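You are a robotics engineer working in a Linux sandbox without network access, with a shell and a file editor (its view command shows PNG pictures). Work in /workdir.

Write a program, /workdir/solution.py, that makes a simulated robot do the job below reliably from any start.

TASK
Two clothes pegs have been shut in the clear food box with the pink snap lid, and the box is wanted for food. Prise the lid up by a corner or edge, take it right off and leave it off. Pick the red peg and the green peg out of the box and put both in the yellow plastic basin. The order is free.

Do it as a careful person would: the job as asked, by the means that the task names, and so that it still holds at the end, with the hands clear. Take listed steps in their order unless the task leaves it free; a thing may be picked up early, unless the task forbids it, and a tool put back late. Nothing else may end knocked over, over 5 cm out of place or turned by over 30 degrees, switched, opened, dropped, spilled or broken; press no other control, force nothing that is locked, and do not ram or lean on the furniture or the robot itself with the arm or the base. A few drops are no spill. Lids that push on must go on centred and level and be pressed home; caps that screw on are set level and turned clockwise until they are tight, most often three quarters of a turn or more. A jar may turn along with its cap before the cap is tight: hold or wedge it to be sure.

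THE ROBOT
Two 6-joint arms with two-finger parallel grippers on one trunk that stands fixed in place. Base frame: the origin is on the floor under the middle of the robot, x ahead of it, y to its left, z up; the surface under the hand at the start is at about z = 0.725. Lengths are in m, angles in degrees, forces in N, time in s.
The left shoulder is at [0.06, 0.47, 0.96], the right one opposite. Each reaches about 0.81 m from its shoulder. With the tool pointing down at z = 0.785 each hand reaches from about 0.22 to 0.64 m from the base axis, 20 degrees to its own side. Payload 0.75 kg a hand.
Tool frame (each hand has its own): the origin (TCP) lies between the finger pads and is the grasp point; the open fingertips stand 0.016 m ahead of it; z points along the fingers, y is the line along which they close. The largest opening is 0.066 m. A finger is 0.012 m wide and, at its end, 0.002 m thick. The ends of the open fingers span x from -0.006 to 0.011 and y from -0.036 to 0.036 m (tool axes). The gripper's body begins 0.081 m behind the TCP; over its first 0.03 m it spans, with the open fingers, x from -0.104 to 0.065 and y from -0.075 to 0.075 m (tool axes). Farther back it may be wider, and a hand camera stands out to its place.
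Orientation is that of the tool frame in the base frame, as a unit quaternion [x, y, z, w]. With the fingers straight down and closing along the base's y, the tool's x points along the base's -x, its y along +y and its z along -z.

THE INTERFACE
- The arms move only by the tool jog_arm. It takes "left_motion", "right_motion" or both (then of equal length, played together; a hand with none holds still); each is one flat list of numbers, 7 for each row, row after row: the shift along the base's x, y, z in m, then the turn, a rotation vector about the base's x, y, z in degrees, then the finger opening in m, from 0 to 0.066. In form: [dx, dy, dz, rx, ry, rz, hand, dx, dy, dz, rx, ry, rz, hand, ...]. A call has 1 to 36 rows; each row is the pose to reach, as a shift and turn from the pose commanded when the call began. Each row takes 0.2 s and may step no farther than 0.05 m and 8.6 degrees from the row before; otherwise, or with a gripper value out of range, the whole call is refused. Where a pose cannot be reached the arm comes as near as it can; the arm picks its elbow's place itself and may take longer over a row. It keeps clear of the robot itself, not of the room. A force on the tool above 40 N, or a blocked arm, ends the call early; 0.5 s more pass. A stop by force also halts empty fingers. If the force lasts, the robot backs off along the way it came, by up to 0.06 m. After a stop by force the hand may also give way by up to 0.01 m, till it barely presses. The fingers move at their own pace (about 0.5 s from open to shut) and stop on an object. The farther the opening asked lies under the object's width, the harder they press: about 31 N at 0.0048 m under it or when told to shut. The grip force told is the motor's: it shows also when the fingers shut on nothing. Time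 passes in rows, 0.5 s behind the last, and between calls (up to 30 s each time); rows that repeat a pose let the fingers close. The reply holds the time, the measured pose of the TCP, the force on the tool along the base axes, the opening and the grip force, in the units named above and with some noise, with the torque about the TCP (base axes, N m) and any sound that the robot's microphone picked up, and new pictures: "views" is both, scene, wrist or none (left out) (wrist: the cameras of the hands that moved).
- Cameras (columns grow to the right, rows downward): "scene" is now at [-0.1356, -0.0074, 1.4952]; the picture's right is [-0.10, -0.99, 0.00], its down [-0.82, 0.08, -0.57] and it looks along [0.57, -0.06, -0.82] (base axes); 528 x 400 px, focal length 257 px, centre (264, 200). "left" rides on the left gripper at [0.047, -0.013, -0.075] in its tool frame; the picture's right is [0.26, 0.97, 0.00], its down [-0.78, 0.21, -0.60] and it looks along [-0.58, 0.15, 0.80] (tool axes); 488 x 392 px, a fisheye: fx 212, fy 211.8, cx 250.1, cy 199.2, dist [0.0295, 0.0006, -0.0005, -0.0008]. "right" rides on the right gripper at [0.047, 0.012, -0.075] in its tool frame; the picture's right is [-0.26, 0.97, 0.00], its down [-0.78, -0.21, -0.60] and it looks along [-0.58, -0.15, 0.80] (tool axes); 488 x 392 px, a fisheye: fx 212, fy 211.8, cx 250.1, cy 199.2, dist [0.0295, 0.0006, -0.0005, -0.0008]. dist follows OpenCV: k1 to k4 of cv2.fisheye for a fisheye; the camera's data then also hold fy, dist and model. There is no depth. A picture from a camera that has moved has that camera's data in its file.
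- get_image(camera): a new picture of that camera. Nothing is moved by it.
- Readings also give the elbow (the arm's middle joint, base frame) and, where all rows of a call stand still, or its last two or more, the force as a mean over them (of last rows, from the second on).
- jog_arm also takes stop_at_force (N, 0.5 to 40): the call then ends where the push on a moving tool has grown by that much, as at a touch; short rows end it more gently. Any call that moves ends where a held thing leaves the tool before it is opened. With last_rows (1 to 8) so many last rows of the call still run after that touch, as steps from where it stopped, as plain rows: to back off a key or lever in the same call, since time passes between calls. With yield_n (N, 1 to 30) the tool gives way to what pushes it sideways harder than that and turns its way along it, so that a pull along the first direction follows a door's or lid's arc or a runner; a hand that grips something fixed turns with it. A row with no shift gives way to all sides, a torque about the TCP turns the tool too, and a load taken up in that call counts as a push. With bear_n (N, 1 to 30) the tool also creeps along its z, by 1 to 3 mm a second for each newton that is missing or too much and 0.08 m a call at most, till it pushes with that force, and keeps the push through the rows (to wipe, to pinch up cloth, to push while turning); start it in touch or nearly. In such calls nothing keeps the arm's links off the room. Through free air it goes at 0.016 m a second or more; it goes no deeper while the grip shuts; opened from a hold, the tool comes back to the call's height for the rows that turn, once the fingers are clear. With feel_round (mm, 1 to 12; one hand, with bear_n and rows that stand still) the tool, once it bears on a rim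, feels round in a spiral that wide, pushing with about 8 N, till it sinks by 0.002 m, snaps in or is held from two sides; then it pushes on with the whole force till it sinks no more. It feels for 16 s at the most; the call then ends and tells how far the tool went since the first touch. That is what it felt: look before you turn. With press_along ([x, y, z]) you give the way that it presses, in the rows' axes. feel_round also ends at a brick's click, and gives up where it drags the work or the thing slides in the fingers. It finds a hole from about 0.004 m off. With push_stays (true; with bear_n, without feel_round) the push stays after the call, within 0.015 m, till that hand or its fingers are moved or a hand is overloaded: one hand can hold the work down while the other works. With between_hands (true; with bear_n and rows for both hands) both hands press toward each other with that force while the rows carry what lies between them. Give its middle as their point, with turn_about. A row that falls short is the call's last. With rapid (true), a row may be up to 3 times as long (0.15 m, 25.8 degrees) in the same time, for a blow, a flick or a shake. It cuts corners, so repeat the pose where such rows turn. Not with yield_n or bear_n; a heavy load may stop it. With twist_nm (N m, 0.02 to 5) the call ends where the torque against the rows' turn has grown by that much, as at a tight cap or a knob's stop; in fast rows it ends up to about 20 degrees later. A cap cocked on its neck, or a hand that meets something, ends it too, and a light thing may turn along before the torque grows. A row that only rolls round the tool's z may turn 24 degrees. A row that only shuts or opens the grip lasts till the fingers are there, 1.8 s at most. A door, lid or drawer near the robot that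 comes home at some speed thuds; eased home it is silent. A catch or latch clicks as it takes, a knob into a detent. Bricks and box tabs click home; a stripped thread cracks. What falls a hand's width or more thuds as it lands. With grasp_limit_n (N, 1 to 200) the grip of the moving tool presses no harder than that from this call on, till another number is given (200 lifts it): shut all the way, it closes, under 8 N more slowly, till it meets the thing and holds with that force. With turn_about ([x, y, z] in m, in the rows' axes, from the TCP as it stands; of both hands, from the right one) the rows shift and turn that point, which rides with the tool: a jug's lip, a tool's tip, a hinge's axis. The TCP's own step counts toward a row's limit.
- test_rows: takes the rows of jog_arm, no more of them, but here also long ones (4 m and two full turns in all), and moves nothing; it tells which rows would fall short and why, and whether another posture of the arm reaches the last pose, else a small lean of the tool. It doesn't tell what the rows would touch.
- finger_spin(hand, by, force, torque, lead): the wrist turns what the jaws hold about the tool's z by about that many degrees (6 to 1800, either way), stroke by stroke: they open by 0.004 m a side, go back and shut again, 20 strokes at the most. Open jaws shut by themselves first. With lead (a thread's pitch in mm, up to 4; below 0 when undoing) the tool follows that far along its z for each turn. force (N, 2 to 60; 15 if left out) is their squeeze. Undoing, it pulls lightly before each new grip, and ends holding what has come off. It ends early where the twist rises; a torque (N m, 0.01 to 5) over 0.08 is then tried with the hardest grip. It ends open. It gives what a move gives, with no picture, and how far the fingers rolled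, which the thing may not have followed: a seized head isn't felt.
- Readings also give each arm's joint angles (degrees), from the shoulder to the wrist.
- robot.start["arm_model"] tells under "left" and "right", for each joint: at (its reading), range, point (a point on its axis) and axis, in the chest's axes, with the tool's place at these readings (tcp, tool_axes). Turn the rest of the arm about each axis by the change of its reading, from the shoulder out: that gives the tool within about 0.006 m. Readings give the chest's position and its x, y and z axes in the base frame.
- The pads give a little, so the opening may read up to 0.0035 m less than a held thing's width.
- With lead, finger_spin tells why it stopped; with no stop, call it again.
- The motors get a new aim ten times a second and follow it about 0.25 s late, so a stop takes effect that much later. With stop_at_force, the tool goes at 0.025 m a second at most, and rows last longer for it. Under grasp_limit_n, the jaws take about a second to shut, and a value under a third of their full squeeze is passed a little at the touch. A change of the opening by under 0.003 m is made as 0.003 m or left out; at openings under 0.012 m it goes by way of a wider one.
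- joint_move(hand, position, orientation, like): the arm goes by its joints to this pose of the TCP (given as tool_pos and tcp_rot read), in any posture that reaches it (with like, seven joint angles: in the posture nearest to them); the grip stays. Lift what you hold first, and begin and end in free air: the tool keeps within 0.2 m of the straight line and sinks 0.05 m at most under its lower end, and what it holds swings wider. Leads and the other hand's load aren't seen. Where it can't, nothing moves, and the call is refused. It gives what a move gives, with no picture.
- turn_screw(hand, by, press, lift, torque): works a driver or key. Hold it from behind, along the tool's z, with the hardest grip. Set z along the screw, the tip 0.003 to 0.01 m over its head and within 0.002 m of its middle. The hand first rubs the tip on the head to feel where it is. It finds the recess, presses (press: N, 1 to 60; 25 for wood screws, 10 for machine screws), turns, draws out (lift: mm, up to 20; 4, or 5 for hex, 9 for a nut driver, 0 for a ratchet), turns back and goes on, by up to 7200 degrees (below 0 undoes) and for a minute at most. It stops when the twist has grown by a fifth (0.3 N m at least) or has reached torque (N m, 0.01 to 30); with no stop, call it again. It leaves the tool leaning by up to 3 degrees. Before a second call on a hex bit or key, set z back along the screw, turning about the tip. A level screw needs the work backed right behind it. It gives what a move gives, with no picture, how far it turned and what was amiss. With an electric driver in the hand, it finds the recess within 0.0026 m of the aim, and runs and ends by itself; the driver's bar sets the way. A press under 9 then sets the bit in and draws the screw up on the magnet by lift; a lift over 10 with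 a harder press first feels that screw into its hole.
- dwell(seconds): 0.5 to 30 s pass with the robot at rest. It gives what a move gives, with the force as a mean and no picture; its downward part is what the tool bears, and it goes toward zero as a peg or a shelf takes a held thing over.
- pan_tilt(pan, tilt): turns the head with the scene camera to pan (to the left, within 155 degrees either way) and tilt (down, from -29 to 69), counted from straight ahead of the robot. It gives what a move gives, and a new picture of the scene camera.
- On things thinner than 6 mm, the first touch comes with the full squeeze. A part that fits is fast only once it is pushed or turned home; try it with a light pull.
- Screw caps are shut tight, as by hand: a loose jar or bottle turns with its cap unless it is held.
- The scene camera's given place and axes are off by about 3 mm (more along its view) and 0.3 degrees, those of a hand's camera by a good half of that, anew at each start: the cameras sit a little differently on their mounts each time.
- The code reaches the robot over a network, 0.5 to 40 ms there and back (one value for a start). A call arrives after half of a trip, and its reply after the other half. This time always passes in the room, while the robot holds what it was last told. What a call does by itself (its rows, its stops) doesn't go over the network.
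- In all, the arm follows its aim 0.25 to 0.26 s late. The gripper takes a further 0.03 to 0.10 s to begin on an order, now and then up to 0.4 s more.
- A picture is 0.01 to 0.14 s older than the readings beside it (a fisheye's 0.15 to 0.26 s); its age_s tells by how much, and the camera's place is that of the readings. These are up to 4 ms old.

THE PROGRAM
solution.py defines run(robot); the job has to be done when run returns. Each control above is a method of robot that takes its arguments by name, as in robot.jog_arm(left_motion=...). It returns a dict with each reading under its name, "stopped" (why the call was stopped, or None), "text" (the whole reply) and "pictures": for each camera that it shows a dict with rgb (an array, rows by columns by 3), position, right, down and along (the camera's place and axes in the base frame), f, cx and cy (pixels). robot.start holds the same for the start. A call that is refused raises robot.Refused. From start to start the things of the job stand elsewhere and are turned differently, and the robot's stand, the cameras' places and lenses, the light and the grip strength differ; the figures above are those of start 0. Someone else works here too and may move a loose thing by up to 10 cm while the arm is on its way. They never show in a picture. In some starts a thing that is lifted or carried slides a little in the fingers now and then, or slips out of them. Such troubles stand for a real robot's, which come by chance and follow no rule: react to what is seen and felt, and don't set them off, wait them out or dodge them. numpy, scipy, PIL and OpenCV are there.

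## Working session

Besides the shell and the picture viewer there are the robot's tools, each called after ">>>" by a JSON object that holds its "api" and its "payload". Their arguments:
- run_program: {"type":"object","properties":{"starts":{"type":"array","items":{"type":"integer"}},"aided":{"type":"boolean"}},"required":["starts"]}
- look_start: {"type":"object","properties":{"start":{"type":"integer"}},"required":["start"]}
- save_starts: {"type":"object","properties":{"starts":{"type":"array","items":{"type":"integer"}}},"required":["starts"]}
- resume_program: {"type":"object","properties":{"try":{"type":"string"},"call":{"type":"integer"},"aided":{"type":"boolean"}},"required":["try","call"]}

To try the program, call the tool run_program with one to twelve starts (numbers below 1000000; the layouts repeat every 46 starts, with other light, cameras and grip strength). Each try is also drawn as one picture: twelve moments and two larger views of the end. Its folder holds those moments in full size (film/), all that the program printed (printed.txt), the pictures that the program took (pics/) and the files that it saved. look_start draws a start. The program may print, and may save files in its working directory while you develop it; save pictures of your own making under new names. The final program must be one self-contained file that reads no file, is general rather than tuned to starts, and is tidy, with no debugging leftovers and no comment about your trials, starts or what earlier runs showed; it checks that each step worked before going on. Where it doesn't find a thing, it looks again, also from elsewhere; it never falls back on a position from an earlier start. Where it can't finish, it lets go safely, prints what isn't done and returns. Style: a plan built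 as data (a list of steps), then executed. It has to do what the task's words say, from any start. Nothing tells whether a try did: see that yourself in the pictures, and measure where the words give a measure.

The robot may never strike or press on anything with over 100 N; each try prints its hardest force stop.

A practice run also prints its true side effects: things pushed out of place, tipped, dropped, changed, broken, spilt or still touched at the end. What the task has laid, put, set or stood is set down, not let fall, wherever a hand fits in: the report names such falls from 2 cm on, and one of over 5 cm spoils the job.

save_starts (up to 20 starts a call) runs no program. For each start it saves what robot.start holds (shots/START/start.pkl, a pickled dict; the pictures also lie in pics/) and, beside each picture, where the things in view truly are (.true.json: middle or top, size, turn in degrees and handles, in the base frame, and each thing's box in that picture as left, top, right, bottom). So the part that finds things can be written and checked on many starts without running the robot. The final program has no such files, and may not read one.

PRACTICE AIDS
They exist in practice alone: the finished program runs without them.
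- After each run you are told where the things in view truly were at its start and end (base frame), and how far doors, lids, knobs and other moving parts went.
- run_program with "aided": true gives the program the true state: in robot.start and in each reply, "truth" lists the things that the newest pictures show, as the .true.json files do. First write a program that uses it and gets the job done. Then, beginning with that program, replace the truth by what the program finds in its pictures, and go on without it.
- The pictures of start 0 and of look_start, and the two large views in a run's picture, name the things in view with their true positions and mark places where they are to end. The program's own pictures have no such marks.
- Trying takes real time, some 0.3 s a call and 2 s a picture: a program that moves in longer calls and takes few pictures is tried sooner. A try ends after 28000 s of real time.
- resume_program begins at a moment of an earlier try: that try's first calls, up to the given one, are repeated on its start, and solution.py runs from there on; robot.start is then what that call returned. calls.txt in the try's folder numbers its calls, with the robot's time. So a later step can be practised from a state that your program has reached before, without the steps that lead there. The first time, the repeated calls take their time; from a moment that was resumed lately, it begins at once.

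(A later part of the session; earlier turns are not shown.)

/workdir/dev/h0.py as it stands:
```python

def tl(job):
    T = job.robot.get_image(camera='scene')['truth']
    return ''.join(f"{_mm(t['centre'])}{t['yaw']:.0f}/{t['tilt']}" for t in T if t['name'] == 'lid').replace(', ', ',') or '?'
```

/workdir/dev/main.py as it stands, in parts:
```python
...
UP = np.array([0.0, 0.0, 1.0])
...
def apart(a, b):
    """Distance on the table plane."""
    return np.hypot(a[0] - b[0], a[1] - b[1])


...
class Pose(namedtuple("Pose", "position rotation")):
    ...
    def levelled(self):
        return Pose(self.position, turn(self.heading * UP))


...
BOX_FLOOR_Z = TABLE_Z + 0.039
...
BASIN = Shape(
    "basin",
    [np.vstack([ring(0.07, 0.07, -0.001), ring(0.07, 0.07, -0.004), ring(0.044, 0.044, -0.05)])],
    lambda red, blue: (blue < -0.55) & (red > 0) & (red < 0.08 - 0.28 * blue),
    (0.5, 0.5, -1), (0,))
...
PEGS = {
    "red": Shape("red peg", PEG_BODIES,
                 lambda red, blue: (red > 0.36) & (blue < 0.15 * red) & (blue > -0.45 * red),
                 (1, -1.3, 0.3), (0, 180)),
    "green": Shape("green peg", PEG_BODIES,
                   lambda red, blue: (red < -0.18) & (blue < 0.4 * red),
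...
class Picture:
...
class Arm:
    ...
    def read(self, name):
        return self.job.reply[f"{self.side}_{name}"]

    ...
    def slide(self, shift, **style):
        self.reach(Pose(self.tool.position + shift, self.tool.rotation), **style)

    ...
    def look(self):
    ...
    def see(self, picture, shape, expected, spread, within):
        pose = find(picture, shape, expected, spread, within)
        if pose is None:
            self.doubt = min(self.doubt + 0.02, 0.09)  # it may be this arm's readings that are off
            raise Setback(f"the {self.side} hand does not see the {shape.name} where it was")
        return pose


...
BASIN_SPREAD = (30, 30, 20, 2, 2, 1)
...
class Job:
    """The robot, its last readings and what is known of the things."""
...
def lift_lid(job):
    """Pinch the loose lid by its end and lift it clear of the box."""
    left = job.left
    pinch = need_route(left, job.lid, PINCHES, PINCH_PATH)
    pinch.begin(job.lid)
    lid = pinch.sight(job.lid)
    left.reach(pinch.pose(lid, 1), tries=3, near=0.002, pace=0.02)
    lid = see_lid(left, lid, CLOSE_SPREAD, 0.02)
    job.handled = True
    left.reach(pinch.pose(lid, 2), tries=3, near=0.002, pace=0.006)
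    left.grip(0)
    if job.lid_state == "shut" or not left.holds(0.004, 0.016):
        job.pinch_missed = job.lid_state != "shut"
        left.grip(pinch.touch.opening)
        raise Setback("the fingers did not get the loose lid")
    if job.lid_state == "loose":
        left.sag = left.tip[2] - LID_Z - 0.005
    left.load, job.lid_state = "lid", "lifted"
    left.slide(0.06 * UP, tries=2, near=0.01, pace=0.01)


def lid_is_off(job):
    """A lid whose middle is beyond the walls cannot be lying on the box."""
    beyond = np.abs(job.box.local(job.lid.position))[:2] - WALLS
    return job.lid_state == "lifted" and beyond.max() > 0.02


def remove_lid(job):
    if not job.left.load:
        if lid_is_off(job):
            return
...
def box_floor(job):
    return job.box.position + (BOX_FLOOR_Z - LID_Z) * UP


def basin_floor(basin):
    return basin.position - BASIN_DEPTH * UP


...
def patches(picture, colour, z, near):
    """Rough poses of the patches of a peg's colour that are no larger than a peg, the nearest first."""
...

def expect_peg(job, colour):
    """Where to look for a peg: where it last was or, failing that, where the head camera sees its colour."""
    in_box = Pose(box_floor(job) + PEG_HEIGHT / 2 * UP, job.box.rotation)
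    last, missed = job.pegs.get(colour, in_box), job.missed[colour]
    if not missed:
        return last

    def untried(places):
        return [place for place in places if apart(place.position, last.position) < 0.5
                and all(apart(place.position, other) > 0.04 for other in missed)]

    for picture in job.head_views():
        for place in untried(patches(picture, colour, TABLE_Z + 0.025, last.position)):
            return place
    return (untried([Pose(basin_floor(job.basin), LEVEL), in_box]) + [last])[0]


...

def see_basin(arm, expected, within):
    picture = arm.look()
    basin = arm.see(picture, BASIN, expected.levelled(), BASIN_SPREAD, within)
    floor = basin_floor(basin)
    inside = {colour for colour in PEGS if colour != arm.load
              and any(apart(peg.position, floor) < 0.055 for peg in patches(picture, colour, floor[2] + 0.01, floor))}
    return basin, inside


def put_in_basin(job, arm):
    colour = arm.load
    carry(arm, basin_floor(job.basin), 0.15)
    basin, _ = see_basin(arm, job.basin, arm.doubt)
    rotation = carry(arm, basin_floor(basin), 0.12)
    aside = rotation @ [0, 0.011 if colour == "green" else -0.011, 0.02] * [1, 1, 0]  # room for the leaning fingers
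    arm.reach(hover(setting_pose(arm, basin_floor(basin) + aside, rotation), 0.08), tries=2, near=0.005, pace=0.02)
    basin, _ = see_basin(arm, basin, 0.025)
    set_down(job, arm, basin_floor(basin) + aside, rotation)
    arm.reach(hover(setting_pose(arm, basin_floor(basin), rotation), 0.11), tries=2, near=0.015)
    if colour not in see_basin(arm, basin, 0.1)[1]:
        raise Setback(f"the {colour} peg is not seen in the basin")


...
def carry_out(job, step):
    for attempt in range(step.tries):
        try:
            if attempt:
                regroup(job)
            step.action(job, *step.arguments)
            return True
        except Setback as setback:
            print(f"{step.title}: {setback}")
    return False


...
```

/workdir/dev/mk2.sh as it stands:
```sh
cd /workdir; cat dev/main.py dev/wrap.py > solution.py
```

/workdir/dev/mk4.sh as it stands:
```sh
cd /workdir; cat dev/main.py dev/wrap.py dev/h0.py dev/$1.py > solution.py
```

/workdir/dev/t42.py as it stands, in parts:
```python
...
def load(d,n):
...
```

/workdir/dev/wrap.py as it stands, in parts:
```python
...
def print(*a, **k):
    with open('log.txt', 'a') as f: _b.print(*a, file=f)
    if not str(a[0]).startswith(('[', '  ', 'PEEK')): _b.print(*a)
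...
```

View /tmp/a.png

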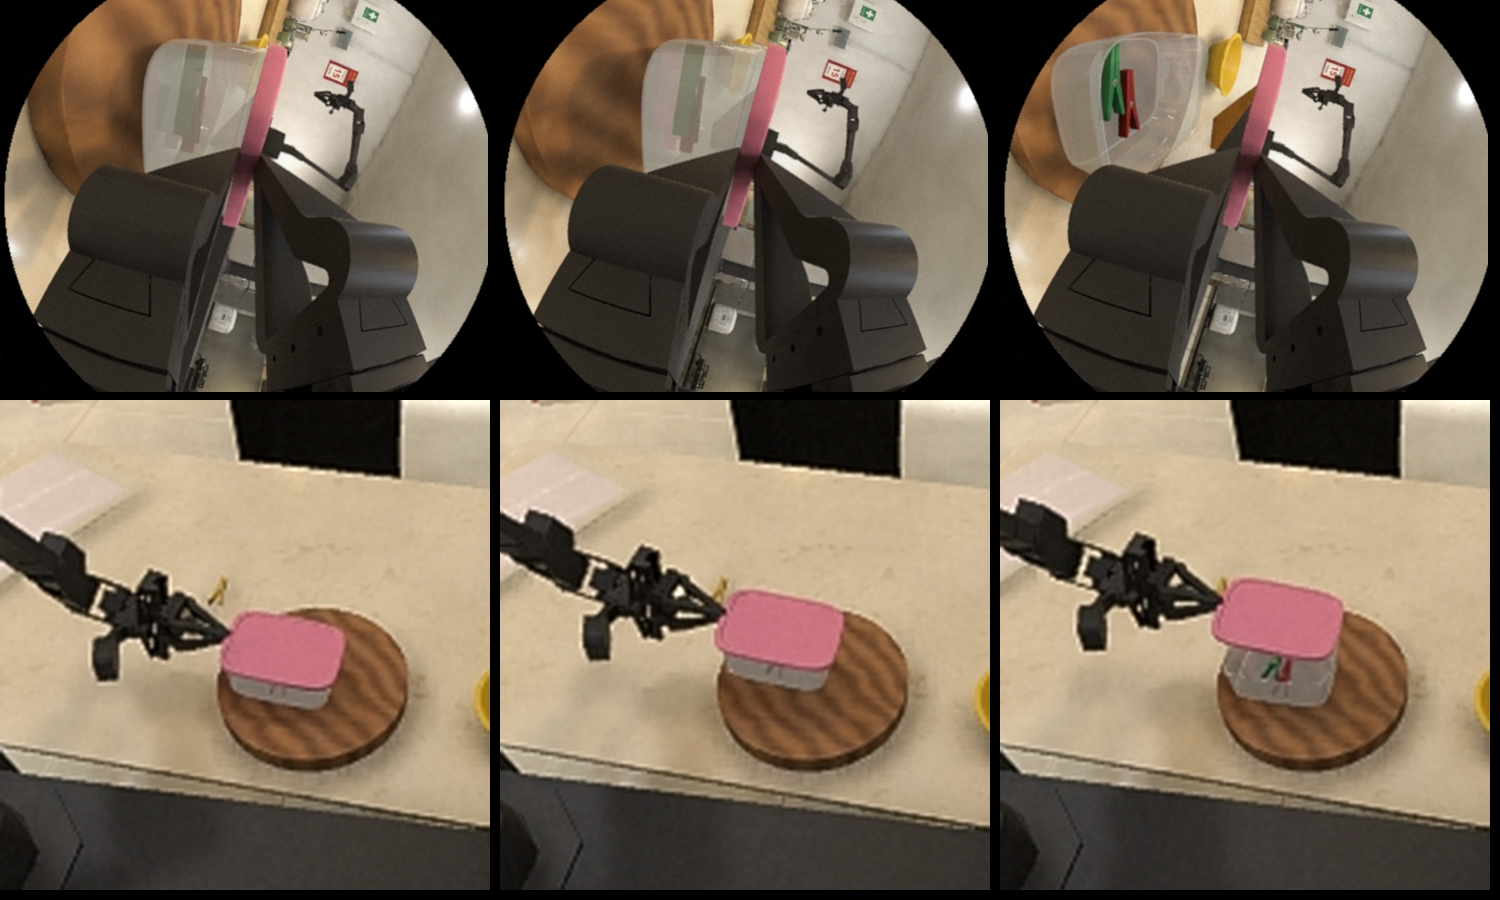

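```bash
cd /workdir; python3 - <<'E'
p='dev/main.py'; s=open(p).read()
old='''    left.load, job.lid_state = "lid", "lifted"
    left.slide(0.06 * UP, tries=2, near=0.01, pace=0.01)
'''
new='''    left.load, job.lid_state = "lid", "lifted"
    left.slide(0.075 * UP, tries=2, near=0.01, pace=0.01)
    if not pegs_on(left.look(), box_floor(job)):
        free_box(left)


def free_box(arm):
    """Set down a box that has come along, wedged between the lid and the lower finger, and lift the lid again."""
    arm.slide(-0.06 * UP, tries=2, near=0.003, pace=0.01)
    arm.grip(0.014)
    arm.grip(0)
    arm.slide(0.06 * UP, tries=2, near=0.01, pace=0.01)
'''
assert old in s; s=s.replace(old,new)
old=s[s.index("def see_basin(arm"):s.index("def put_in_basin")]
new='''def see_basin(arm, expected, within):
    picture = arm.look()
    basin = arm.see(picture, BASIN, expected.levelled(), BASIN_SPREAD, within)
    return basin, pegs_on(picture, basin_floor(basin))


'''
s=s.replace(old,new)
old='''def expect_peg(job, colour):'''
new='''def pegs_on(picture, floor):
    """The colours of the pegs that are seen on the floor of the box or the basin."""
    return {colour for colour in PEGS
            if any(apart(peg.position, floor) < 0.055 for peg in patches(picture, colour, floor[2] + 0.01, floor))}


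def expect_peg(job, colour):'''
s=s.replace(old,new)
open(p,'w').write(s)
E
grep -n "see_basin" dev/main.py
cat > /tmp/t.py <<'E'
import sys; sys.path.insert(0,'/workdir/dev')
from main import *
import pickle
for n in (1,3,5,7,9,11):
    p=pickle.load(open(f'/workdir/runs/095_start27/p{n:02d}.pkl','rb'))
    pic=Picture(p['pic'],p['gains']); floor=np.array([0.403,0.216,BOX_FLOOR_Z])
    print(n,pegs_on(pic,floor),[[ (q.position*1000).round() for q in patches(pic,c,floor[2]+0.01,floor)][:2] for c in PEGS])
E
python3 /tmp/t.py
cat > dev/h23.py <<'E'

def run(robot):
    job = Job(robot); left = job.left; left.opening = 0
    job.reply = robot.dwell(seconds=0.5)
    def show(tag):
        job.picture("get_image", 'left', camera='left')
    _grip = left.grip
    def grip(o): show(''); _grip(o); show('')
    left.grip = grip
    floor = np.array([0.403, 0.216, BOX_FLOOR_Z])
    left.slide(0.075 * UP, tries=2, near=0.01, pace=0.01)
    print('seen', pegs_on(left.look(), floor))
    free_box(left)
    print('seen', pegs_on(left.look(), floor))
E
sh dev/mk4.sh h23
```

```text
1181:def see_basin(arm, expected, within):
1190:    basin, _ = see_basin(arm, job.basin, arm.doubt)
1194:    basin, _ = see_basin(arm, basin, 0.025)
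1197:    if colour not in see_basin(arm, basin, 0.1)[1]:
1205:    return see_basin(arm, job.basin, arm.doubt)[1]
1 set() [[], [array([ 706., -549., 1061.])]]
3 set() [[], [array([ 810., -934., 1171.])]]
5 set() [[], [array([  905., -1299.,  1273.])]]
7 set() [[], []]
9 set() [[], [array([ 1091., -2052.,  1458.])]]
11 {'green', 'red'} [[array([403., 223., 774.])], [array([428., 242., 774.]), array([ 1094., -2060.,  1457.])]]
```

>>> {"api": "resume_program", "payload": {"try": "094_start27", "call": 86, "aided": true}}

```text
start 27: the program ran to its end; ended at 134 s after 18 calls; force stops 0; side effects: food box/cap is still touched; picture: runs/096_start27/film.png
truly, at the start (base frame, m): food box middle [0.4, 0.184, 0.789], turned 90.0 degrees; plastic basin middle [0.404, -0.126, 0.751], turned -113.0 degrees; lid middle [0.4, 0.184, 0.816], turned 90.0 degrees; round chopping board middle [0.42, 0.184, 0.742], turned 90.0 degrees; clothes peg middle [0.601, 0.378, 0.73], turned 90.0 degrees; clothes peg jaw middle [0.601, 0.389, 0.73], turned to -0.0 degrees (shut 0.0, open 26.0)
truly, at the end (base frame, m): food box middle [0.405, 0.223, 0.789], turned 88.0 degrees; clothes peg middle [0.396, 0.217, 0.769], turned 88.0 degrees; plastic basin middle [0.404, -0.126, 0.751], turned -113.0 degrees; clothes peg middle [0.421, 0.236, 0.769], turned 87.0 degrees; lid middle [0.413, 0.216, 0.889], turned 89.0 degrees; clothes peg jaw middle [0.422, 0.246, 0.769], turned to -0.0 degrees (shut 0.0, open 26.0); clothes peg jaw middle [0.396, 0.227, 0.769], turned to -0.0 degrees (shut 0.0, open 26.0); round chopping board middle [0.42, 0.184, 0.742], turned 90.0 degrees; tea cup middle [0.501, -0.569, 0.781], turned 90.0 degrees; tea cup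 middle [0.508, -0.645, 0.781], turned 90.0 degrees; tea cup middle [0.572, -0.648, 0.781], turned 90.0 degrees; teapot lid middle [0.668, -0.616, 0.888], turned -120.0 degrees; tea tray middle [0.615, -0.5, 0.742], turned 87.0 degrees; teapot middle [0.669, -0.613, 0.818], turned -120.0 degrees; stone pestle middle [0.584, -0.799, 0.8], turned 90.0 degrees
truly, parts that move: clothes peg jaw turns from 0 (shut) to 26 (open) degrees: -0 at the start, -0 to -0 on the way, -0 at the end; clothes peg jaw turns from 0 (shut) to 26 (open) degrees: -0 at the start, -0 to -0 on the way, -0 at the end; clothes peg jaw turns from 0 (shut) to 26 (open) degrees: -0 at the start, -0 to -0 on the way, -0 at the end; clothes peg jaw turns from 0 (shut) to 26 (open) degrees: -0 at the start, -0 to -0 on the way, -0 at the end; clothes peg jaw turns from 0 (shut) to 26 (open) degrees: -0 at the start, -0 to -0 on the way, -0 at the end; clothes peg jaw turns from 0 (shut) to 26 (open) degrees: -0 at the start, -0 to -0 on the way, -0 at the end; clothes peg jaw turns from 0 (shut) to 26 (open) degrees: -0 at the start, -0 to -0 on the way, -0 at the end; clothes peg jaw turns from 0 (shut) to 26 (open) degrees: -0 at the start, -0 to -0 on the way, -0 at the end
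seen set()
seen {'green', 'red'}
```

```bash
cd /workdir; cat runs/096_start27/log.txt | cut -c1-200
```

```text
[122.4] slide<<module> l [-1, 0, 80] -> [414, 289, 902] F [14, -1, -11] 0.0084 q   
[123.3] look<<module> l [0, 0, 0] -> [414, 289, 903] F [13, 1, -10] 0.0084 q   
  PIC #1 left box [409, 220, 861] 89 8 | peg [400, 216, 842] 88 8 | basin [404, -126, 751] -113 0 | peg [426, 235, 844] 88 8 | lid [409, 216, 892] 88 6
seen set()
[125.5] slide<free_box l [0, 0, -67] -> [410, 289, 847] F [-12, 1, 8] 0.0084 q   
[126.4] slide<free_box l [4, 0, -5] -> [414, 289, 843] F [-12, 1, 8] 0.0084 q   
  PIC #2 left box [405, 223, 789] 88 0 | peg [396, 217, 769] 88 0 | basin [404, -126, 751] -113 0 | peg [421, 235, 769] 87 0 | lid [409, 216, 830] 88 7
[128.8] grip<grip l [0, 0, 0] -> [415, 289, 843] F [-4, -1, 2] 0.0136 q   
  PIC #3 left box [405, 223, 789] 88 0 | peg [396, 217, 769] 88 0 | basin [404, -126, 751] -113 0 | peg [421, 235, 769] 87 0 | lid [409, 216, 827] 88 9
  PIC #4 left box [405, 223, 789] 88 0 | peg [396, 217, 769] 88 0 | basin [404, -126, 751] -113 0 | peg [421, 235, 769] 87 0 | lid [409, 216, 827] 88 9
[130.4] grip<grip l [0, 0, 0] -> [414, 289, 842] F [0, 0, 1] 0.0084 q   
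  PIC #5 left box [405, 223, 789] 88 0 | peg [396, 217, 769] 88 0 | basin [404, -126, 751] -113 0 | peg [421, 236, 769] 87 0 | lid [409, 216, 830] 88 7
[132.6] slide<free_box l [-1, 0, 70] -> [418, 289, 901] F [14, 0, -10] 0.0084 q   
[133.5] look<<module> l [0, 0, 0] -> [417, 289, 901] F [13, 0, -10] 0.0084 q   
  PIC #6 left box [405, 223, 789] 88 0 | peg [396, 217, 769] 88 0 | basin [404, -126, 751] -113 0 | peg [421, 236, 769] 87 0 | lid [413, 216, 889] 89 7
seen {'green', 'red'}
```

```bash
cd /workdir; python3 - <<'E'
p='dev/main.py'; s=open(p).read()
old='''        except Setback as setback:
            print(f"{step.title}: {setback}")
'''
new='''        except (Setback, ValueError, cv2.error) as setback:  # a degenerate picture can upset a fit
            print(f"{step.title}: {setback}")
'''
assert old in s; s=s.replace(old,new)
open(p,'w').write(s)
E
cp dev/main.py dev/main_v12.py; sh dev/mk2.sh; awk 'length>120{print FILENAME":"FNR": "length}' dev/main.py
```

```text
(no output)
```

>>> {"api": "run_program", "payload": {"starts": [310,312,300,301,302,303,304,305,306,307,308,309], "aided": true}}

```text
start 310: the program ran to its end; ended at 269 s after 215 calls; force stops 0; side effects: none; picture: runs/097_start310/film.png
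truly, at the start (base frame, m): food box middle [0.4, 0.331, 0.789], turned 90.0 degrees; plastic basin middle [0.36, 0.072, 0.751], turned -71.0 degrees; lid middle [0.4, 0.331, 0.816], turned 90.0 degrees; round chopping board middle [0.42, 0.331, 0.742], turned 90.0 degrees; clothes peg middle [0.601, 0.525, 0.73], turned 90.0 degrees; clothes peg jaw middle [0.601, 0.536, 0.73], turned to -0.0 degrees (shut 0.0, open 26.0)
truly, at the end (base frame, m): food box middle [0.369, 0.332, 0.789], turned 98.0 degrees; clothes peg middle [0.349, 0.066, 0.734], turned 93.0 degrees; plastic basin middle [0.355, 0.085, 0.751], turned -70.0 degrees; clothes peg middle [0.348, 0.09, 0.734], turned 94.0 degrees; lid middle [0.352, 0.596, 0.73], turned 90.0 degrees; tea cup middle [0.508, -0.595, 0.781], turned 90.0 degrees; tea cup middle [0.501, -0.519, 0.781], turned 90.0 degrees; tea cup middle [0.572, -0.598, 0.781], turned 90.0 degrees; garlic clove middle [0.485, -0.72, 0.732], turned 111.0 degrees; round chopping board middle [0.42, 0.331, 0.742], turned 90.0 degrees; garlic clove middle [0.526, -0.722, 0.732], turned 161.0 degrees; teapot lid middle [0.668, -0.566, 0.888], turned -120.0 degrees; stone pestle middle [0.584, -0.749, 0.8], turned 90.0 degrees; garlic clove middle [0.525, -0.756, 0.732], turned -174.0 degrees; clothes peg jaw middle [0.601, 0.536, 0.73], turned to -0.0 degrees (shut 0.0, open 26.0); clothes peg middle [0.601, 0.525, 0.73], turned 90.0 degrees
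truly, parts that move: clothes peg jaw turns from 0 (shut) to 26 (open) degrees: -0 at the start, -0 to -0 on the way, -0 at the end; clothes peg jaw turns from 0 (shut) to 26 (open) degrees: -0 at the start, -0 to -0 on the way, -0 at the end; clothes peg jaw turns from 0 (shut) to 26 (open) degrees: -0 at the start, -0 to -0 on the way, -0 at the end; clothes peg jaw turns from 0 (shut) to 26 (open) degrees: -0 at the start, -0 to -0 on the way, -0 at the end; clothes peg jaw turns from 0 (shut) to 26 (open) degrees: -0 at the start, -0 to -0 on the way, -0 at the end; clothes peg jaw turns from 0 (shut) to 26 (open) degrees: -0 at the start, -0 to -0 on the way, -0 at the end; clothes peg jaw turns from 0 (shut) to 26 (open) degrees: -0 at the start, -0 to -0 on the way, -0 at the end; clothes peg jaw turns from 0 (shut) to 26 (open) degrees: -0 at the start, -0 to -0 on the way, -0 at the end
Done: the lid is off and both pegs are in the basin.

start 312: the program ran to its end; ended at 285 s after 224 calls; force stops 0; side effects: none; picture: runs/097_start312/film.png
truly, at the start (base frame, m): food box middle [0.4, 0.336, 0.789], turned 90.0 degrees; plastic basin middle [0.483, -0.014, 0.751], turned -139.0 degrees; lid middle [0.4, 0.336, 0.816], turned 90.0 degrees; round chopping board middle [0.42, 0.336, 0.742], turned 90.0 degrees; clothes peg middle [0.601, 0.53, 0.73], turned 90.0 degrees; clothes peg jaw middle [0.601, 0.541, 0.73], turned to -0.0 degrees (shut 0.0, open 26.0)
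truly, at the end (base frame, m): food box middle [0.373, 0.336, 0.789], turned 95.0 degrees; clothes peg middle [0.472, -0.021, 0.734], turned 94.0 degrees; plastic basin middle [0.476, 0.0, 0.751], turned -140.0 degrees; clothes peg middle [0.468, 0.004, 0.734], turned 92.0 degrees; lid middle [0.361, 0.606, 0.73], turned 87.0 degrees; tea cup middle [0.502, -0.519, 0.781], turned 90.0 degrees; tea cup middle [0.508, -0.595, 0.781], turned 90.0 degrees; tea cup middle [0.573, -0.598, 0.781], turned 90.0 degrees; garlic clove middle [0.486, -0.72, 0.732], turned 111.0 degrees; garlic clove middle [0.484, -0.754, 0.732], turned 136.0 degrees; round chopping board middle [0.42, 0.336, 0.742], turned 90.0 degrees; garlic clove middle [0.527, -0.722, 0.732], turned 161.0 degrees; teapot lid middle [0.668, -0.566, 0.888], turned -120.0 degrees; stone pestle middle [0.584, -0.749, 0.8], turned 90.0 degrees; garlic clove middle [0.525, -0.755, 0.732], turned -174.0 degrees; clothes peg jaw middle [0.601, 0.541, 0.73], turned to -0.0 degrees (shut 0.0, open 26.0)
truly, parts that move: clothes peg jaw turns from 0 (shut) to 26 (open) degrees: -0 at the start, -0 to -0 on the way, -0 at the end; clothes peg jaw turns from 0 (shut) to 26 (open) degrees: -0 at the start, -0 to -0 on the way, -0 at the end; clothes peg jaw turns from 0 (shut) to 26 (open) degrees: -0 at the start, -0 to -0 on the way, -0 at the end; clothes peg jaw turns from 0 (shut) to 26 (open) degrees: -0 at the start, -0 to -0 on the way, -0 at the end; clothes peg jaw turns from 0 (shut) to 26 (open) degrees: -0 at the start, -0 to -0 on the way, -0 at the end; clothes peg jaw turns from 0 (shut) to 26 (open) degrees: -0 at the start, -0 to -0 on the way, -0 at the end; clothes peg jaw turns from 0 (shut) to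 26 (open) degrees: -0 at the start, -0 to -0 on the way, -0 at the end; clothes peg jaw turns from 0 (shut) to 26 (open) degrees: -0 at the start, -0 to -0 on the way, -0 at the end
Done: the lid is off and both pegs are in the basin.

start 300: the program ran to its end; ended at 317 s after 261 calls; force stops 0; side effects: none; picture: runs/097_start300/film.png
truly, at the start (base frame, m): food box middle [0.405, 0.15, 0.789], turned 90.0 degrees; plastic basin middle [0.448, -0.129, 0.751], turned 41.0 degrees; lid middle [0.405, 0.15, 0.816], turned 90.0 degrees; round chopping board middle [0.425, 0.15, 0.742], turned 90.0 degrees; clothes peg jaw middle [0.606, 0.355, 0.73], turned to -0.0 degrees (shut 0.0, open 26.0); clothes peg middle [0.606, 0.344, 0.73], turned 90.0 degrees; tea tray middle [0.565, -0.45, 0.742], turned 87.0 degrees
truly, at the end (base frame, m): food box middle [0.417, 0.141, 0.789], turned 92.0 degrees; clothes peg middle [0.44, -0.142, 0.731], turned -7.0 degrees; plastic basin middle [0.442, -0.132, 0.751], turned 41.0 degrees; clothes peg middle [0.443, -0.122, 0.734], turned 65.0 degrees; tea cup middle [0.458, -0.595, 0.781], turned 90.0 degrees; tea cup middle [0.452, -0.519, 0.781], turned 90.0 degrees; tea cup middle [0.523, -0.598, 0.781], turned 90.0 degrees; lid middle [0.31, 0.389, 0.73], turned 89.0 degrees; garlic clove middle [0.436, -0.72, 0.732], turned 111.0 degrees; teapot lid middle [0.618, -0.566, 0.888], turned -120.0 degrees; garlic clove middle [0.477, -0.722, 0.732], turned 161.0 degrees; stone pestle middle [0.534, -0.749, 0.8], turned 90.0 degrees; teapot middle [0.62, -0.563, 0.818], turned -120.0 degrees; tea tray middle [0.565, -0.45, 0.742], turned 87.0 degrees; stone mortar middle [0.534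, -0.854, 0.767], turned 90.0 degrees
truly, parts that move: clothes peg jaw turns from 0 (shut) to 26 (open) degrees: -0 at the start, -0 to -0 on the way, -0 at the end; clothes peg jaw turns from 0 (shut) to 26 (open) degrees: -0 at the start, -0 to -0 on the way, -0 at the end; clothes peg jaw turns from 0 (shut) to 26 (open) degrees: -0 at the start, -0 to -0 on the way, -0 at the end; clothes peg jaw turns from 0 (shut) to 26 (open) degrees: -0 at the start, -0 to -0 on the way, -0 at the end; clothes peg jaw turns from 0 (shut) to 26 (open) degrees: -0 at the start, -0 to -0 on the way, -0 at the end; clothes peg jaw turns from 0 (shut) to 26 (open) degrees: -0 at the start, -0 to -0 on the way, -0 at the end; clothes peg jaw turns from 0 (shut) to 26 (open) degrees: -0 at the start, -0 to -0 on the way, -0 at the end; clothes peg jaw turns from 0 (shut) to 26 (open) degrees: -0 at the start, -0 to -0 on the way, -0 at the end
Done: the lid is off and both pegs are in the basin.

start 301: the program ran to its end; ended at 223 s after 185 calls; force stops 0; side effects: none; picture: runs/097_start301/film.png
truly, at the start (base frame, m): food box middle [0.4, 0.017, 0.789], turned 90.0 degrees; plastic basin middle [0.547, -0.244, 0.751], turned 97.0 degrees; lid middle [0.4, 0.017, 0.816], turned 90.0 degrees; round chopping board middle [0.42, 0.017, 0.742], turned 90.0 degrees; clothes peg middle [0.601, 0.211, 0.73], turned 90.0 degrees; clothes peg jaw middle [0.601, 0.222, 0.73], turned to -0.0 degrees (shut 0.0, open 26.0)
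truly, at the end (base frame, m): food box middle [0.398, 0.016, 0.789], turned 89.0 degrees; clothes peg middle [0.541, -0.269, 0.734], turned 107.0 degrees; plastic basin middle [0.543, -0.252, 0.751], turned 99.0 degrees; clothes peg middle [0.541, -0.234, 0.734], turned 107.0 degrees; tea cup middle [0.501, -0.619, 0.781], turned 90.0 degrees; tea cup middle [0.508, -0.695, 0.781], turned 90.0 degrees; tea cup middle [0.572, -0.698, 0.781], turned 90.0 degrees; teapot lid middle [0.668, -0.666, 0.888], turned -120.0 degrees; tea tray middle [0.615, -0.55, 0.742], turned 87.0 degrees; teapot middle [0.669, -0.663, 0.818], turned -120.0 degrees; lid middle [0.364, 0.263, 0.73], turned 88.0 degrees; stone pestle middle [0.584, -0.849, 0.8], turned 90.0 degrees
truly, parts that move: clothes peg jaw turns from 0 (shut) to 26 (open) degrees: -0 at the start, -0 to -0 on the way, -0 at the end; clothes peg jaw turns from 0 (shut) to 26 (open) degrees: -0 at the start, -0 to -0 on the way, -0 at the end; clothes peg jaw turns from 0 (shut) to 26 (open) degrees: -0 at the start, -0 to -0 on the way, -0 at the end; clothes peg jaw turns from 0 (shut) to 26 (open) degrees: -0 at the start, -0 to -0 on the way, -0 at the end; clothes peg jaw turns from 0 (shut) to 26 (open) degrees: -0 at the start, -0 to -0 on the way, -0 at the end; clothes peg jaw turns from 0 (shut) to 26 (open) degrees: -0 at the start, -0 to -0 on the way, -0 at the end; clothes peg jaw turns from 0 (shut) to 26 (open) degrees: -0 at the start, -0 to -0 on the way, -0 at the end; clothes peg jaw turns from 0 (shut) to 26 (open) degrees: -0 at the start, -0 to -0 on the way, -0 at the end
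Done: the lid is off and both pegs are in the basin.

start 302: the program ran to its end; ended at 303 s after 251 calls; force stops 0; side effects: none; picture: runs/097_start302/film.png
truly, at the start (base frame, m): food box middle [0.45, 0.086, 0.789], turned 90.0 degrees; plastic basin middle [0.605, -0.202, 0.751], turned -26.0 degrees; lid middle [0.45, 0.086, 0.816], turned 90.0 degrees; round chopping board middle [0.47, 0.086, 0.742], turned 90.0 degrees
truly, at the end (base frame, m): food box middle [0.45, 0.057, 0.789], turned 92.0 degrees; clothes peg middle [0.587, -0.227, 0.734], turned 87.0 degrees; plastic basin middle [0.596, -0.211, 0.751], turned -25.0 degrees; tea cup middle [0.551, -0.619, 0.781], turned 90.0 degrees; tea cup middle [0.558, -0.695, 0.781], turned 90.0 degrees; lid middle [0.431, 0.349, 0.73], turned 90.0 degrees; tea cup middle [0.622, -0.698, 0.781], turned 90.0 degrees; teapot lid middle [0.718, -0.666, 0.888], turned -120.0 degrees; tea tray middle [0.665, -0.55, 0.742], turned 87.0 degrees
truly, parts that move: clothes peg jaw turns from 0 (shut) to 26 (open) degrees: -0 at the start, -0 to -0 on the way, -0 at the end; clothes peg jaw turns from 0 (shut) to 26 (open) degrees: -0 at the start, -0 to -0 on the way, -0 at the end; clothes peg jaw turns from 0 (shut) to 26 (open) degrees: -0 at the start, -0 to -0 on the way, -0 at the end; clothes peg jaw turns from 0 (shut) to 26 (open) degrees: -0 at the start, -0 to -0 on the way, -0 at the end; clothes peg jaw turns from 0 (shut) to 26 (open) degrees: -0 at the start, -0 to -0 on the way, -0 at the end; clothes peg jaw turns from 0 (shut) to 26 (open) degrees: -0 at the start, -0 to -0 on the way, -0 at the end; clothes peg jaw turns from 0 (shut) to 26 (open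) degrees: -0 at the start, -0 to -0 on the way, -0 at the end; clothes peg jaw turns from 0 (shut) to 26 (open) degrees: -0 at the start, -0 to -0 on the way, -0 at the end
Done: the lid is off and both pegs are in the basin.

start 303: the program ran to its end; ended at 300 s after 251 calls; force stops 0; side effects: none; picture: runs/097_start303/film.png
truly, at the start (base frame, m): food box middle [0.4, 0.184, 0.789], turned 90.0 degrees; plastic basin middle [0.404, -0.126, 0.751], turned -113.0 degrees; lid middle [0.4, 0.184, 0.816], turned 90.0 degrees; round chopping board middle [0.42, 0.184, 0.742], turned 90.0 degrees; clothes peg middle [0.601, 0.378, 0.73], turned 90.0 degrees; clothes peg jaw middle [0.601, 0.389, 0.73], turned to -0.0 degrees (shut 0.0, open 26.0)
truly, at the end (base frame, m): food box middle [0.407, 0.172, 0.789], turned 88.0 degrees; clothes peg middle [0.387, -0.156, 0.734], turned 91.0 degrees; plastic basin middle [0.396, -0.142, 0.751], turned -114.0 degrees; clothes peg middle [0.393, -0.125, 0.734], turned 106.0 degrees; tea cup middle [0.502, -0.569, 0.781], turned 90.0 degrees; tea cup middle [0.508, -0.645, 0.781], turned 90.0 degrees; lid middle [0.37, 0.444, 0.73], turned 92.0 degrees; tea cup middle [0.573, -0.648, 0.781], turned 90.0 degrees; teapot lid middle [0.668, -0.616, 0.888], turned -120.0 degrees; garlic clove middle [0.527, -0.772, 0.732], turned 161.0 degrees; tea tray middle [0.615, -0.5, 0.742], turned 87.0 degrees; teapot middle [0.67, -0.613, 0.818], turned -120.0 degrees; stone pestle middle [0.584, -0.799, 0.8], turned 90.0 degrees; clothes peg jaw middle [0.601, 0.389, 0.73], turned to -0.0 degrees (shut 0.0, open 26.0); clothes peg middle [0.601, 0.378, 0.73], turned 90.0 degrees
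truly, parts that move: clothes peg jaw turns from 0 (shut) to 26 (open) degrees: -0 at the start, -0 to -0 on the way, -0 at the end; clothes peg jaw turns from 0 (shut) to 26 (open) degrees: -0 at the start, -0 to -0 on the way, -0 at the end; clothes peg jaw turns from 0 (shut) to 26 (open) degrees: -0 at the start, -0 to -0 on the way, -0 at the end; clothes peg jaw turns from 0 (shut) to 26 (open) degrees: -0 at the start, -0 to -0 on the way, -0 at the end; clothes peg jaw turns from 0 (shut) to 26 (open) degrees: -0 at the start, -0 to -0 on the way, -0 at the end; clothes peg jaw turns from 0 (shut) to 26 (open) degrees: -0 at the start, -0 to -0 on the way, -0 at the end; clothes peg jaw turns from 0 (shut) to 26 (open) degrees: -0 at the start, -0 to -0 on the way, -0 at the end; clothes peg jaw turns from 0 (shut) to 26 (open) degrees: -0 at the start, -0 to -0 on the way, -0 at the end
Done: the lid is off and both pegs are in the basin.

start 304: the program ran to its end; ended at 218 s after 174 calls; force stops 0; side effects: none; picture: runs/097_start304/film.png
truly, at the start (base frame, m): food box middle [0.45, 0.236, 0.789], turned 90.0 degrees; plastic basin middle [0.455, -0.056, 0.751], turned -170.0 degrees; lid middle [0.45, 0.236, 0.816], turned 90.0 degrees; round chopping board middle [0.47, 0.236, 0.742], turned 90.0 degrees; clothes peg middle [0.651, 0.43, 0.73], turned 90.0 degrees; clothes peg jaw middle [0.651, 0.441, 0.73], turned to -0.0 degrees (shut 0.0, open 26.0)
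truly, at the end (base frame, m): food box middle [0.458, 0.219, 0.789], turned 90.0 degrees; clothes peg middle [0.447, -0.073, 0.734], turned 85.0 degrees; plastic basin middle [0.451, -0.047, 0.751], turned -170.0 degrees; clothes peg middle [0.45, -0.045, 0.734], turned 89.0 degrees; lid middle [0.421, 0.492, 0.73], turned 93.0 degrees; tea cup middle [0.551, -0.569, 0.781], turned 90.0 degrees; tea cup middle [0.558, -0.645, 0.781], turned 90.0 degrees; tea cup middle [0.622, -0.648, 0.781], turned 90.0 degrees; teapot lid middle [0.718, -0.616, 0.888], turned -120.0 degrees; garlic clove middle [0.576, -0.772, 0.732], turned 161.0 degrees; tea tray middle [0.665, -0.5, 0.742], turned 87.0 degrees; garlic clove middle [0.575, -0.806, 0.732], turned -174.0 degrees; stone pestle middle [0.634, -0.799, 0.8], turned 90.0 degrees; teapot middle [0.719, -0.613, 0.818], turned -120.0 degrees; clothes peg jaw middle [0.651, 0.441, 0.73], turned to -0.0 degrees (shut 0.0, open 26.0); round chopping board middle [0.47, 0.236, 0.742], turned 90.0 degrees
truly, parts that move: clothes peg jaw turns from 0 (shut) to 26 (open) degrees: -0 at the start, -0 to -0 on the way, -0 at the end; clothes peg jaw turns from 0 (shut) to 26 (open) degrees: -0 at the start, -0 to -0 on the way, -0 at the end; clothes peg jaw turns from 0 (shut) to 26 (open) degrees: -0 at the start, -0 to -0 on the way, -0 at the end; clothes peg jaw turns from 0 (shut) to 26 (open) degrees: -0 at the start, -0 to -0 on the way, -0 at the end; clothes peg jaw turns from 0 (shut) to 26 (open) degrees: -0 at the start, -0 to -0 on the way, -0 at the end; clothes peg jaw turns from 0 (shut) to 26 (open) degrees: -0 at the start, -0 to -0 on the way, -0 at the end; clothes peg jaw turns from 0 (shut) to 26 (open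) degrees: -0 at the start, -0 to -0 on the way, -0 at the end; clothes peg jaw turns from 0 (shut) to 26 (open) degrees: -0 at the start, -0 to -0 on the way, -0 at the end
Done: the lid is off and both pegs are in the basin.

start 305: the program ran to its end; ended at 323 s after 258 calls; force stops 0; side effects: none; picture: runs/097_start305/film.png
truly, at the start (base frame, m): food box middle [0.494, 0.1, 0.789], turned 90.0 degrees; plastic basin middle [0.42, -0.184, 0.751], turned 20.0 degrees; lid middle [0.494, 0.1, 0.816], turned 90.0 degrees; round chopping board middle [0.514, 0.1, 0.742], turned 90.0 degrees; clothes peg middle [0.695, 0.294, 0.73], turned 90.0 degrees; clothes peg jaw middle [0.695, 0.305, 0.73], turned to -0.0 degrees (shut 0.0, open 26.0)
truly, at the end (base frame, m): food box middle [0.493, 0.092, 0.789], turned 91.0 degrees; clothes peg middle [0.408, -0.196, 0.734], turned 86.0 degrees; plastic basin middle [0.419, -0.182, 0.751], turned 20.0 degrees; clothes peg middle [0.417, -0.166, 0.734], turned 95.0 degrees; tea cup middle [0.551, -0.569, 0.781], turned 90.0 degrees; tea cup middle [0.558, -0.645, 0.781], turned 90.0 degrees; lid middle [0.413, 0.331, 0.73], turned 91.0 degrees; tea cup middle [0.622, -0.648, 0.781], turned 90.0 degrees; garlic clove middle [0.535, -0.77, 0.732], turned 111.0 degrees; teapot lid middle [0.718, -0.616, 0.888], turned -120.0 degrees; garlic clove middle [0.576, -0.772, 0.732], turned 161.0 degrees; tea tray middle [0.665, -0.5, 0.742], turned 87.0 degrees; stone pestle middle [0.634, -0.799, 0.8], turned 90.0 degrees; teapot middle [0.719, -0.613, 0.818], turned -120.0 degrees
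truly, parts that move: clothes peg jaw turns from 0 (shut) to 26 (open) degrees: -0 at the start, -0 to -0 on the way, -0 at the end; clothes peg jaw turns from 0 (shut) to 26 (open) degrees: -0 at the start, -0 to -0 on the way, -0 at the end; clothes peg jaw turns from 0 (shut) to 26 (open) degrees: -0 at the start, -0 to -0 on the way, -0 at the end; clothes peg jaw turns from 0 (shut) to 26 (open) degrees: -0 at the start, -0 to -0 on the way, -0 at the end; clothes peg jaw turns from 0 (shut) to 26 (open) degrees: -0 at the start, -0 to -0 on the way, -0 at the end; clothes peg jaw turns from 0 (shut) to 26 (open) degrees: -0 at the start, -0 to -0 on the way, -0 at the end; clothes peg jaw turns from 0 (shut) to 26 (open) degrees: -0 at the start, -0 to -0 on the way, -0 at the end; clothes peg jaw turns from 0 (shut) to 26 (open) degrees: -0 at the start, -0 to -0 on the way, -0 at the end
put the green peg in the basin: something is under the left hand
Done: the lid is off and both pegs are in the basin.

start 306: the program ran to its end; ended at 307 s after 254 calls; force stops 0; side effects: none; picture: runs/097_start306/film.png
truly, at the start (base frame, m): food box middle [0.4, 0.073, 0.789], turned 90.0 degrees; plastic basin middle [0.375, -0.177, 0.751], turned 11.0 degrees; lid middle [0.4, 0.073, 0.816], turned 90.0 degrees; round chopping board middle [0.42, 0.073, 0.742], turned 90.0 degrees; clothes peg middle [0.601, 0.267, 0.73], turned 90.0 degrees; clothes peg jaw middle [0.601, 0.278, 0.73], turned to -0.0 degrees (shut 0.0, open 26.0)
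truly, at the end (base frame, m): food box middle [0.407, 0.068, 0.789], turned 94.0 degrees; clothes peg middle [0.357, -0.201, 0.734], turned 99.0 degrees; plastic basin middle [0.364, -0.183, 0.751], turned 9.0 degrees; clothes peg middle [0.356, -0.175, 0.734], turned 98.0 degrees; tea cup middle [0.502, -0.669, 0.781], turned 90.0 degrees; tea cup middle [0.508, -0.745, 0.781], turned 90.0 degrees; lid middle [0.411, 0.328, 0.73], turned 98.0 degrees; tea cup middle [0.573, -0.748, 0.781], turned 90.0 degrees; tea tray middle [0.615, -0.6, 0.742], turned 87.0 degrees; teapot lid middle [0.668, -0.716, 0.888], turned -120.0 degrees; teapot middle [0.67, -0.713, 0.818], turned -120.0 degrees
truly, parts that move: clothes peg jaw turns from 0 (shut) to 26 (open) degrees: -0 at the start, -0 to -0 on the way, -0 at the end; clothes peg jaw turns from 0 (shut) to 26 (open) degrees: -0 at the start, -0 to -0 on the way, -0 at the end; clothes peg jaw turns from 0 (shut) to 26 (open) degrees: -0 at the start, -0 to -0 on the way, -0 at the end; clothes peg jaw turns from 0 (shut) to 26 (open) degrees: -0 at the start, -0 to -0 on the way, -0 at the end; clothes peg jaw turns from 0 (shut) to 26 (open) degrees: -0 at the start, -0 to -0 on the way, -0 at the end; clothes peg jaw turns from 0 (shut) to 26 (open) degrees: -0 at the start, -0 to -0 on the way, -0 at the end; clothes peg jaw turns from 0 (shut) to 26 (open) degrees: -0 at the start, -0 to -0 on the way, -0 at the end; clothes peg jaw turns from 0 (shut) to 26 (open) degrees: -0 at the start, -0 to -0 on the way, -0 at the end
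Done: the lid is off and both pegs are in the basin.

start 307: the program ran to its end; ended at 328 s after 275 calls; force stops 0; side effects: none; picture: runs/097_start307/film.png
truly, at the start (base frame, m): food box middle [0.45, 0.224, 0.789], turned 90.0 degrees; plastic basin middle [0.441, -0.134, 0.751], turned 108.0 degrees; lid middle [0.45, 0.224, 0.816], turned 90.0 degrees; round chopping board middle [0.47, 0.224, 0.742], turned 90.0 degrees; clothes peg middle [0.651, 0.418, 0.73], turned 90.0 degrees; clothes peg jaw middle [0.651, 0.429, 0.73], turned to -0.0 degrees (shut 0.0, open 26.0)
truly, at the end (base frame, m): food box middle [0.453, 0.209, 0.789], turned 91.0 degrees; clothes peg middle [0.508, -0.209, 0.734], turned 91.0 degrees; plastic basin middle [0.515, -0.192, 0.751], turned 110.0 degrees; clothes peg middle [0.51, -0.181, 0.734], turned 92.0 degrees; lid middle [0.431, 0.485, 0.73], turned 88.0 degrees; tea cup middle [0.551, -0.569, 0.781], turned 90.0 degrees; tea cup middle [0.558, -0.645, 0.781], turned 90.0 degrees; tea cup middle [0.622, -0.648, 0.781], turned 90.0 degrees; garlic clove middle [0.535, -0.77, 0.732], turned 111.0 degrees; teapot lid middle [0.718, -0.616, 0.888], turned -120.0 degrees; garlic clove middle [0.576, -0.772, 0.732], turned 161.0 degrees; tea tray middle [0.665, -0.5, 0.742], turned 87.0 degrees; garlic clove middle [0.575, -0.806, 0.732], turned -174.0 degrees; stone pestle middle [0.634, -0.799, 0.8], turned 90.0 degrees; teapot middle [0.719, -0.613, 0.818], turned -120.0 degrees
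truly, parts that move: clothes peg jaw turns from 0 (shut) to 26 (open) degrees: -0 at the start, -0 to -0 on the way, -0 at the end; clothes peg jaw turns from 0 (shut) to 26 (open) degrees: -0 at the start, -0 to -0 on the way, -0 at the end; clothes peg jaw turns from 0 (shut) to 26 (open) degrees: -0 at the start, -0 to -0 on the way, -0 at the end; clothes peg jaw turns from 0 (shut) to 26 (open) degrees: -0 at the start, -0 to -0 on the way, -0 at the end; clothes peg jaw turns from 0 (shut) to 26 (open) degrees: -0 at the start, -0 to -0 on the way, -0 at the end; clothes peg jaw turns from 0 (shut) to 26 (open) degrees: -0 at the start, -0 to -0 on the way, -0 at the end; clothes peg jaw turns from 0 (shut) to 26 (open) degrees: -0 at the start, -0 to -0 on the way, -0 at the end; clothes peg jaw turns from 0 (shut) to 26 (open) degrees: -0 at the start, -0 to -0 on the way, -0 at the end
put the green peg in the basin: the right hand does not see the basin where it was
Done: the lid is off and both pegs are in the basin.

start 308: the program ran to its end; ended at 219 s after 180 calls; force stops 0; side effects: none; picture: runs/097_start308/film.png
truly, at the start (base frame, m): food box middle [0.4, 0.223, 0.789], turned 90.0 degrees; plastic basin middle [0.402, -0.079, 0.751], turned 141.0 degrees; lid middle [0.4, 0.223, 0.816], turned 90.0 degrees; round chopping board middle [0.42, 0.223, 0.742], turned 90.0 degrees; clothes peg jaw middle [0.601, 0.428, 0.73], turned to -0.0 degrees (shut 0.0, open 26.0); clothes peg middle [0.601, 0.417, 0.73], turned 90.0 degrees
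truly, at the end (base frame, m): food box middle [0.401, 0.213, 0.789], turned 90.0 degrees; clothes peg middle [0.389, -0.088, 0.734], turned 89.0 degrees; plastic basin middle [0.397, -0.07, 0.751], turned 141.0 degrees; clothes peg middle [0.393, -0.063, 0.734], turned 86.0 degrees; tea cup middle [0.501, -0.569, 0.781], turned 90.0 degrees; lid middle [0.347, 0.484, 0.73], turned 87.0 degrees; tea cup middle [0.508, -0.645, 0.781], turned 90.0 degrees; tea cup middle [0.572, -0.648, 0.781], turned 90.0 degrees; teapot lid middle [0.668, -0.616, 0.888], turned -120.0 degrees; tea tray middle [0.615, -0.5, 0.742], turned 87.0 degrees; teapot middle [0.669, -0.613, 0.818], turned -120.0 degrees; stone pestle middle [0.584, -0.799, 0.8], turned 90.0 degrees; clothes peg jaw middle [0.601, 0.428, 0.73], turned to -0.0 degrees (shut 0.0, open 26.0); round chopping board middle [0.42, 0.223, 0.742], turned 90.0 degrees
truly, parts that move: clothes peg jaw turns from 0 (shut) to 26 (open) degrees: -0 at the start, -0 to -0 on the way, -0 at the end; clothes peg jaw turns from 0 (shut) to 26 (open) degrees: -0 at the start, -0 to -0 on the way, -0 at the end; clothes peg jaw turns from 0 (shut) to 26 (open) degrees: -0 at the start, -0 to -0 on the way, -0 at the end; clothes peg jaw turns from 0 (shut) to 26 (open) degrees: -0 at the start, -0 to -0 on the way, -0 at the end; clothes peg jaw turns from 0 (shut) to 26 (open) degrees: -0 at the start, -0 to -0 on the way, -0 at the end; clothes peg jaw turns from 0 (shut) to 26 (open) degrees: -0 at the start, -0 to -0 on the way, -0 at the end; clothes peg jaw turns from 0 (shut) to 26 (open) degrees: -0 at the start, -0 to -0 on the way, -0 at the end; clothes peg jaw turns from 0 (shut) to 26 (open) degrees: -0 at the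 start, -0 to -0 on the way, -0 at the end
Done: the lid is off and both pegs are in the basin.

start 309: the program ran to its end; ended at 325 s after 264 calls; force stops 0; side effects: none; picture: runs/097_start309/film.png
truly, at the start (base frame, m): food box middle [0.47, 0.1, 0.789], turned 90.0 degrees; plastic basin middle [0.619, -0.163, 0.751], turned -105.0 degrees; lid middle [0.47, 0.1, 0.816], turned 90.0 degrees; round chopping board middle [0.49, 0.1, 0.742], turned 90.0 degrees; clothes peg middle [0.671, 0.294, 0.73], turned 90.0 degrees; clothes peg jaw middle [0.671, 0.305, 0.73], turned to -0.0 degrees (shut 0.0, open 26.0)
truly, at the end (base frame, m): food box middle [0.478, 0.088, 0.789], turned 91.0 degrees; clothes peg middle [0.608, -0.182, 0.734], turned 90.0 degrees; plastic basin middle [0.615, -0.165, 0.751], turned -107.0 degrees; tea cup middle [0.501, -0.569, 0.781], turned 90.0 degrees; tea cup middle [0.508, -0.645, 0.781], turned 90.0 degrees; tea cup middle [0.572, -0.648, 0.781], turned 90.0 degrees; teapot lid middle [0.668, -0.616, 0.888], turned -120.0 degrees; lid middle [0.48, 0.359, 0.73], turned 97.0 degrees; tea tray middle [0.615, -0.5, 0.742], turned 87.0 degrees; teapot middle [0.669, -0.613, 0.818], turned -120.0 degrees; stone pestle middle [0.584, -0.799, 0.8], turned 90.0 degrees
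truly, parts that move: clothes peg jaw turns from 0 (shut) to 26 (open) degrees: -0 at the start, -0 to -0 on the way, -0 at the end; clothes peg jaw turns from 0 (shut) to 26 (open) degrees: -0 at the start, -0 to -0 on the way, -0 at the end; clothes peg jaw turns from 0 (shut) to 26 (open) degrees: -0 at the start, -0 to -0 on the way, -0 at the end; clothes peg jaw turns from 0 (shut) to 26 (open) degrees: -0 at the start, -0 to -0 on the way, -0 at the end; clothes peg jaw turns from 0 (shut) to 26 (open) degrees: -0 at the start, -0 to -0 on the way, -0 at the end; clothes peg jaw turns from 0 (shut) to 26 (open) degrees: -0 at the start, -0 to -0 on the way, -0 at the end; clothes peg jaw turns from 0 (shut) to 26 (open) degrees: -0 at the start, -0 to -0 on the way, -0 at the end; clothes peg jaw turns from 0 (shut) to 26 (open) degrees: -0 at the start, -0 to -0 on the way, -0 at the end
Done: the lid is off and both pegs are in the basin.
```

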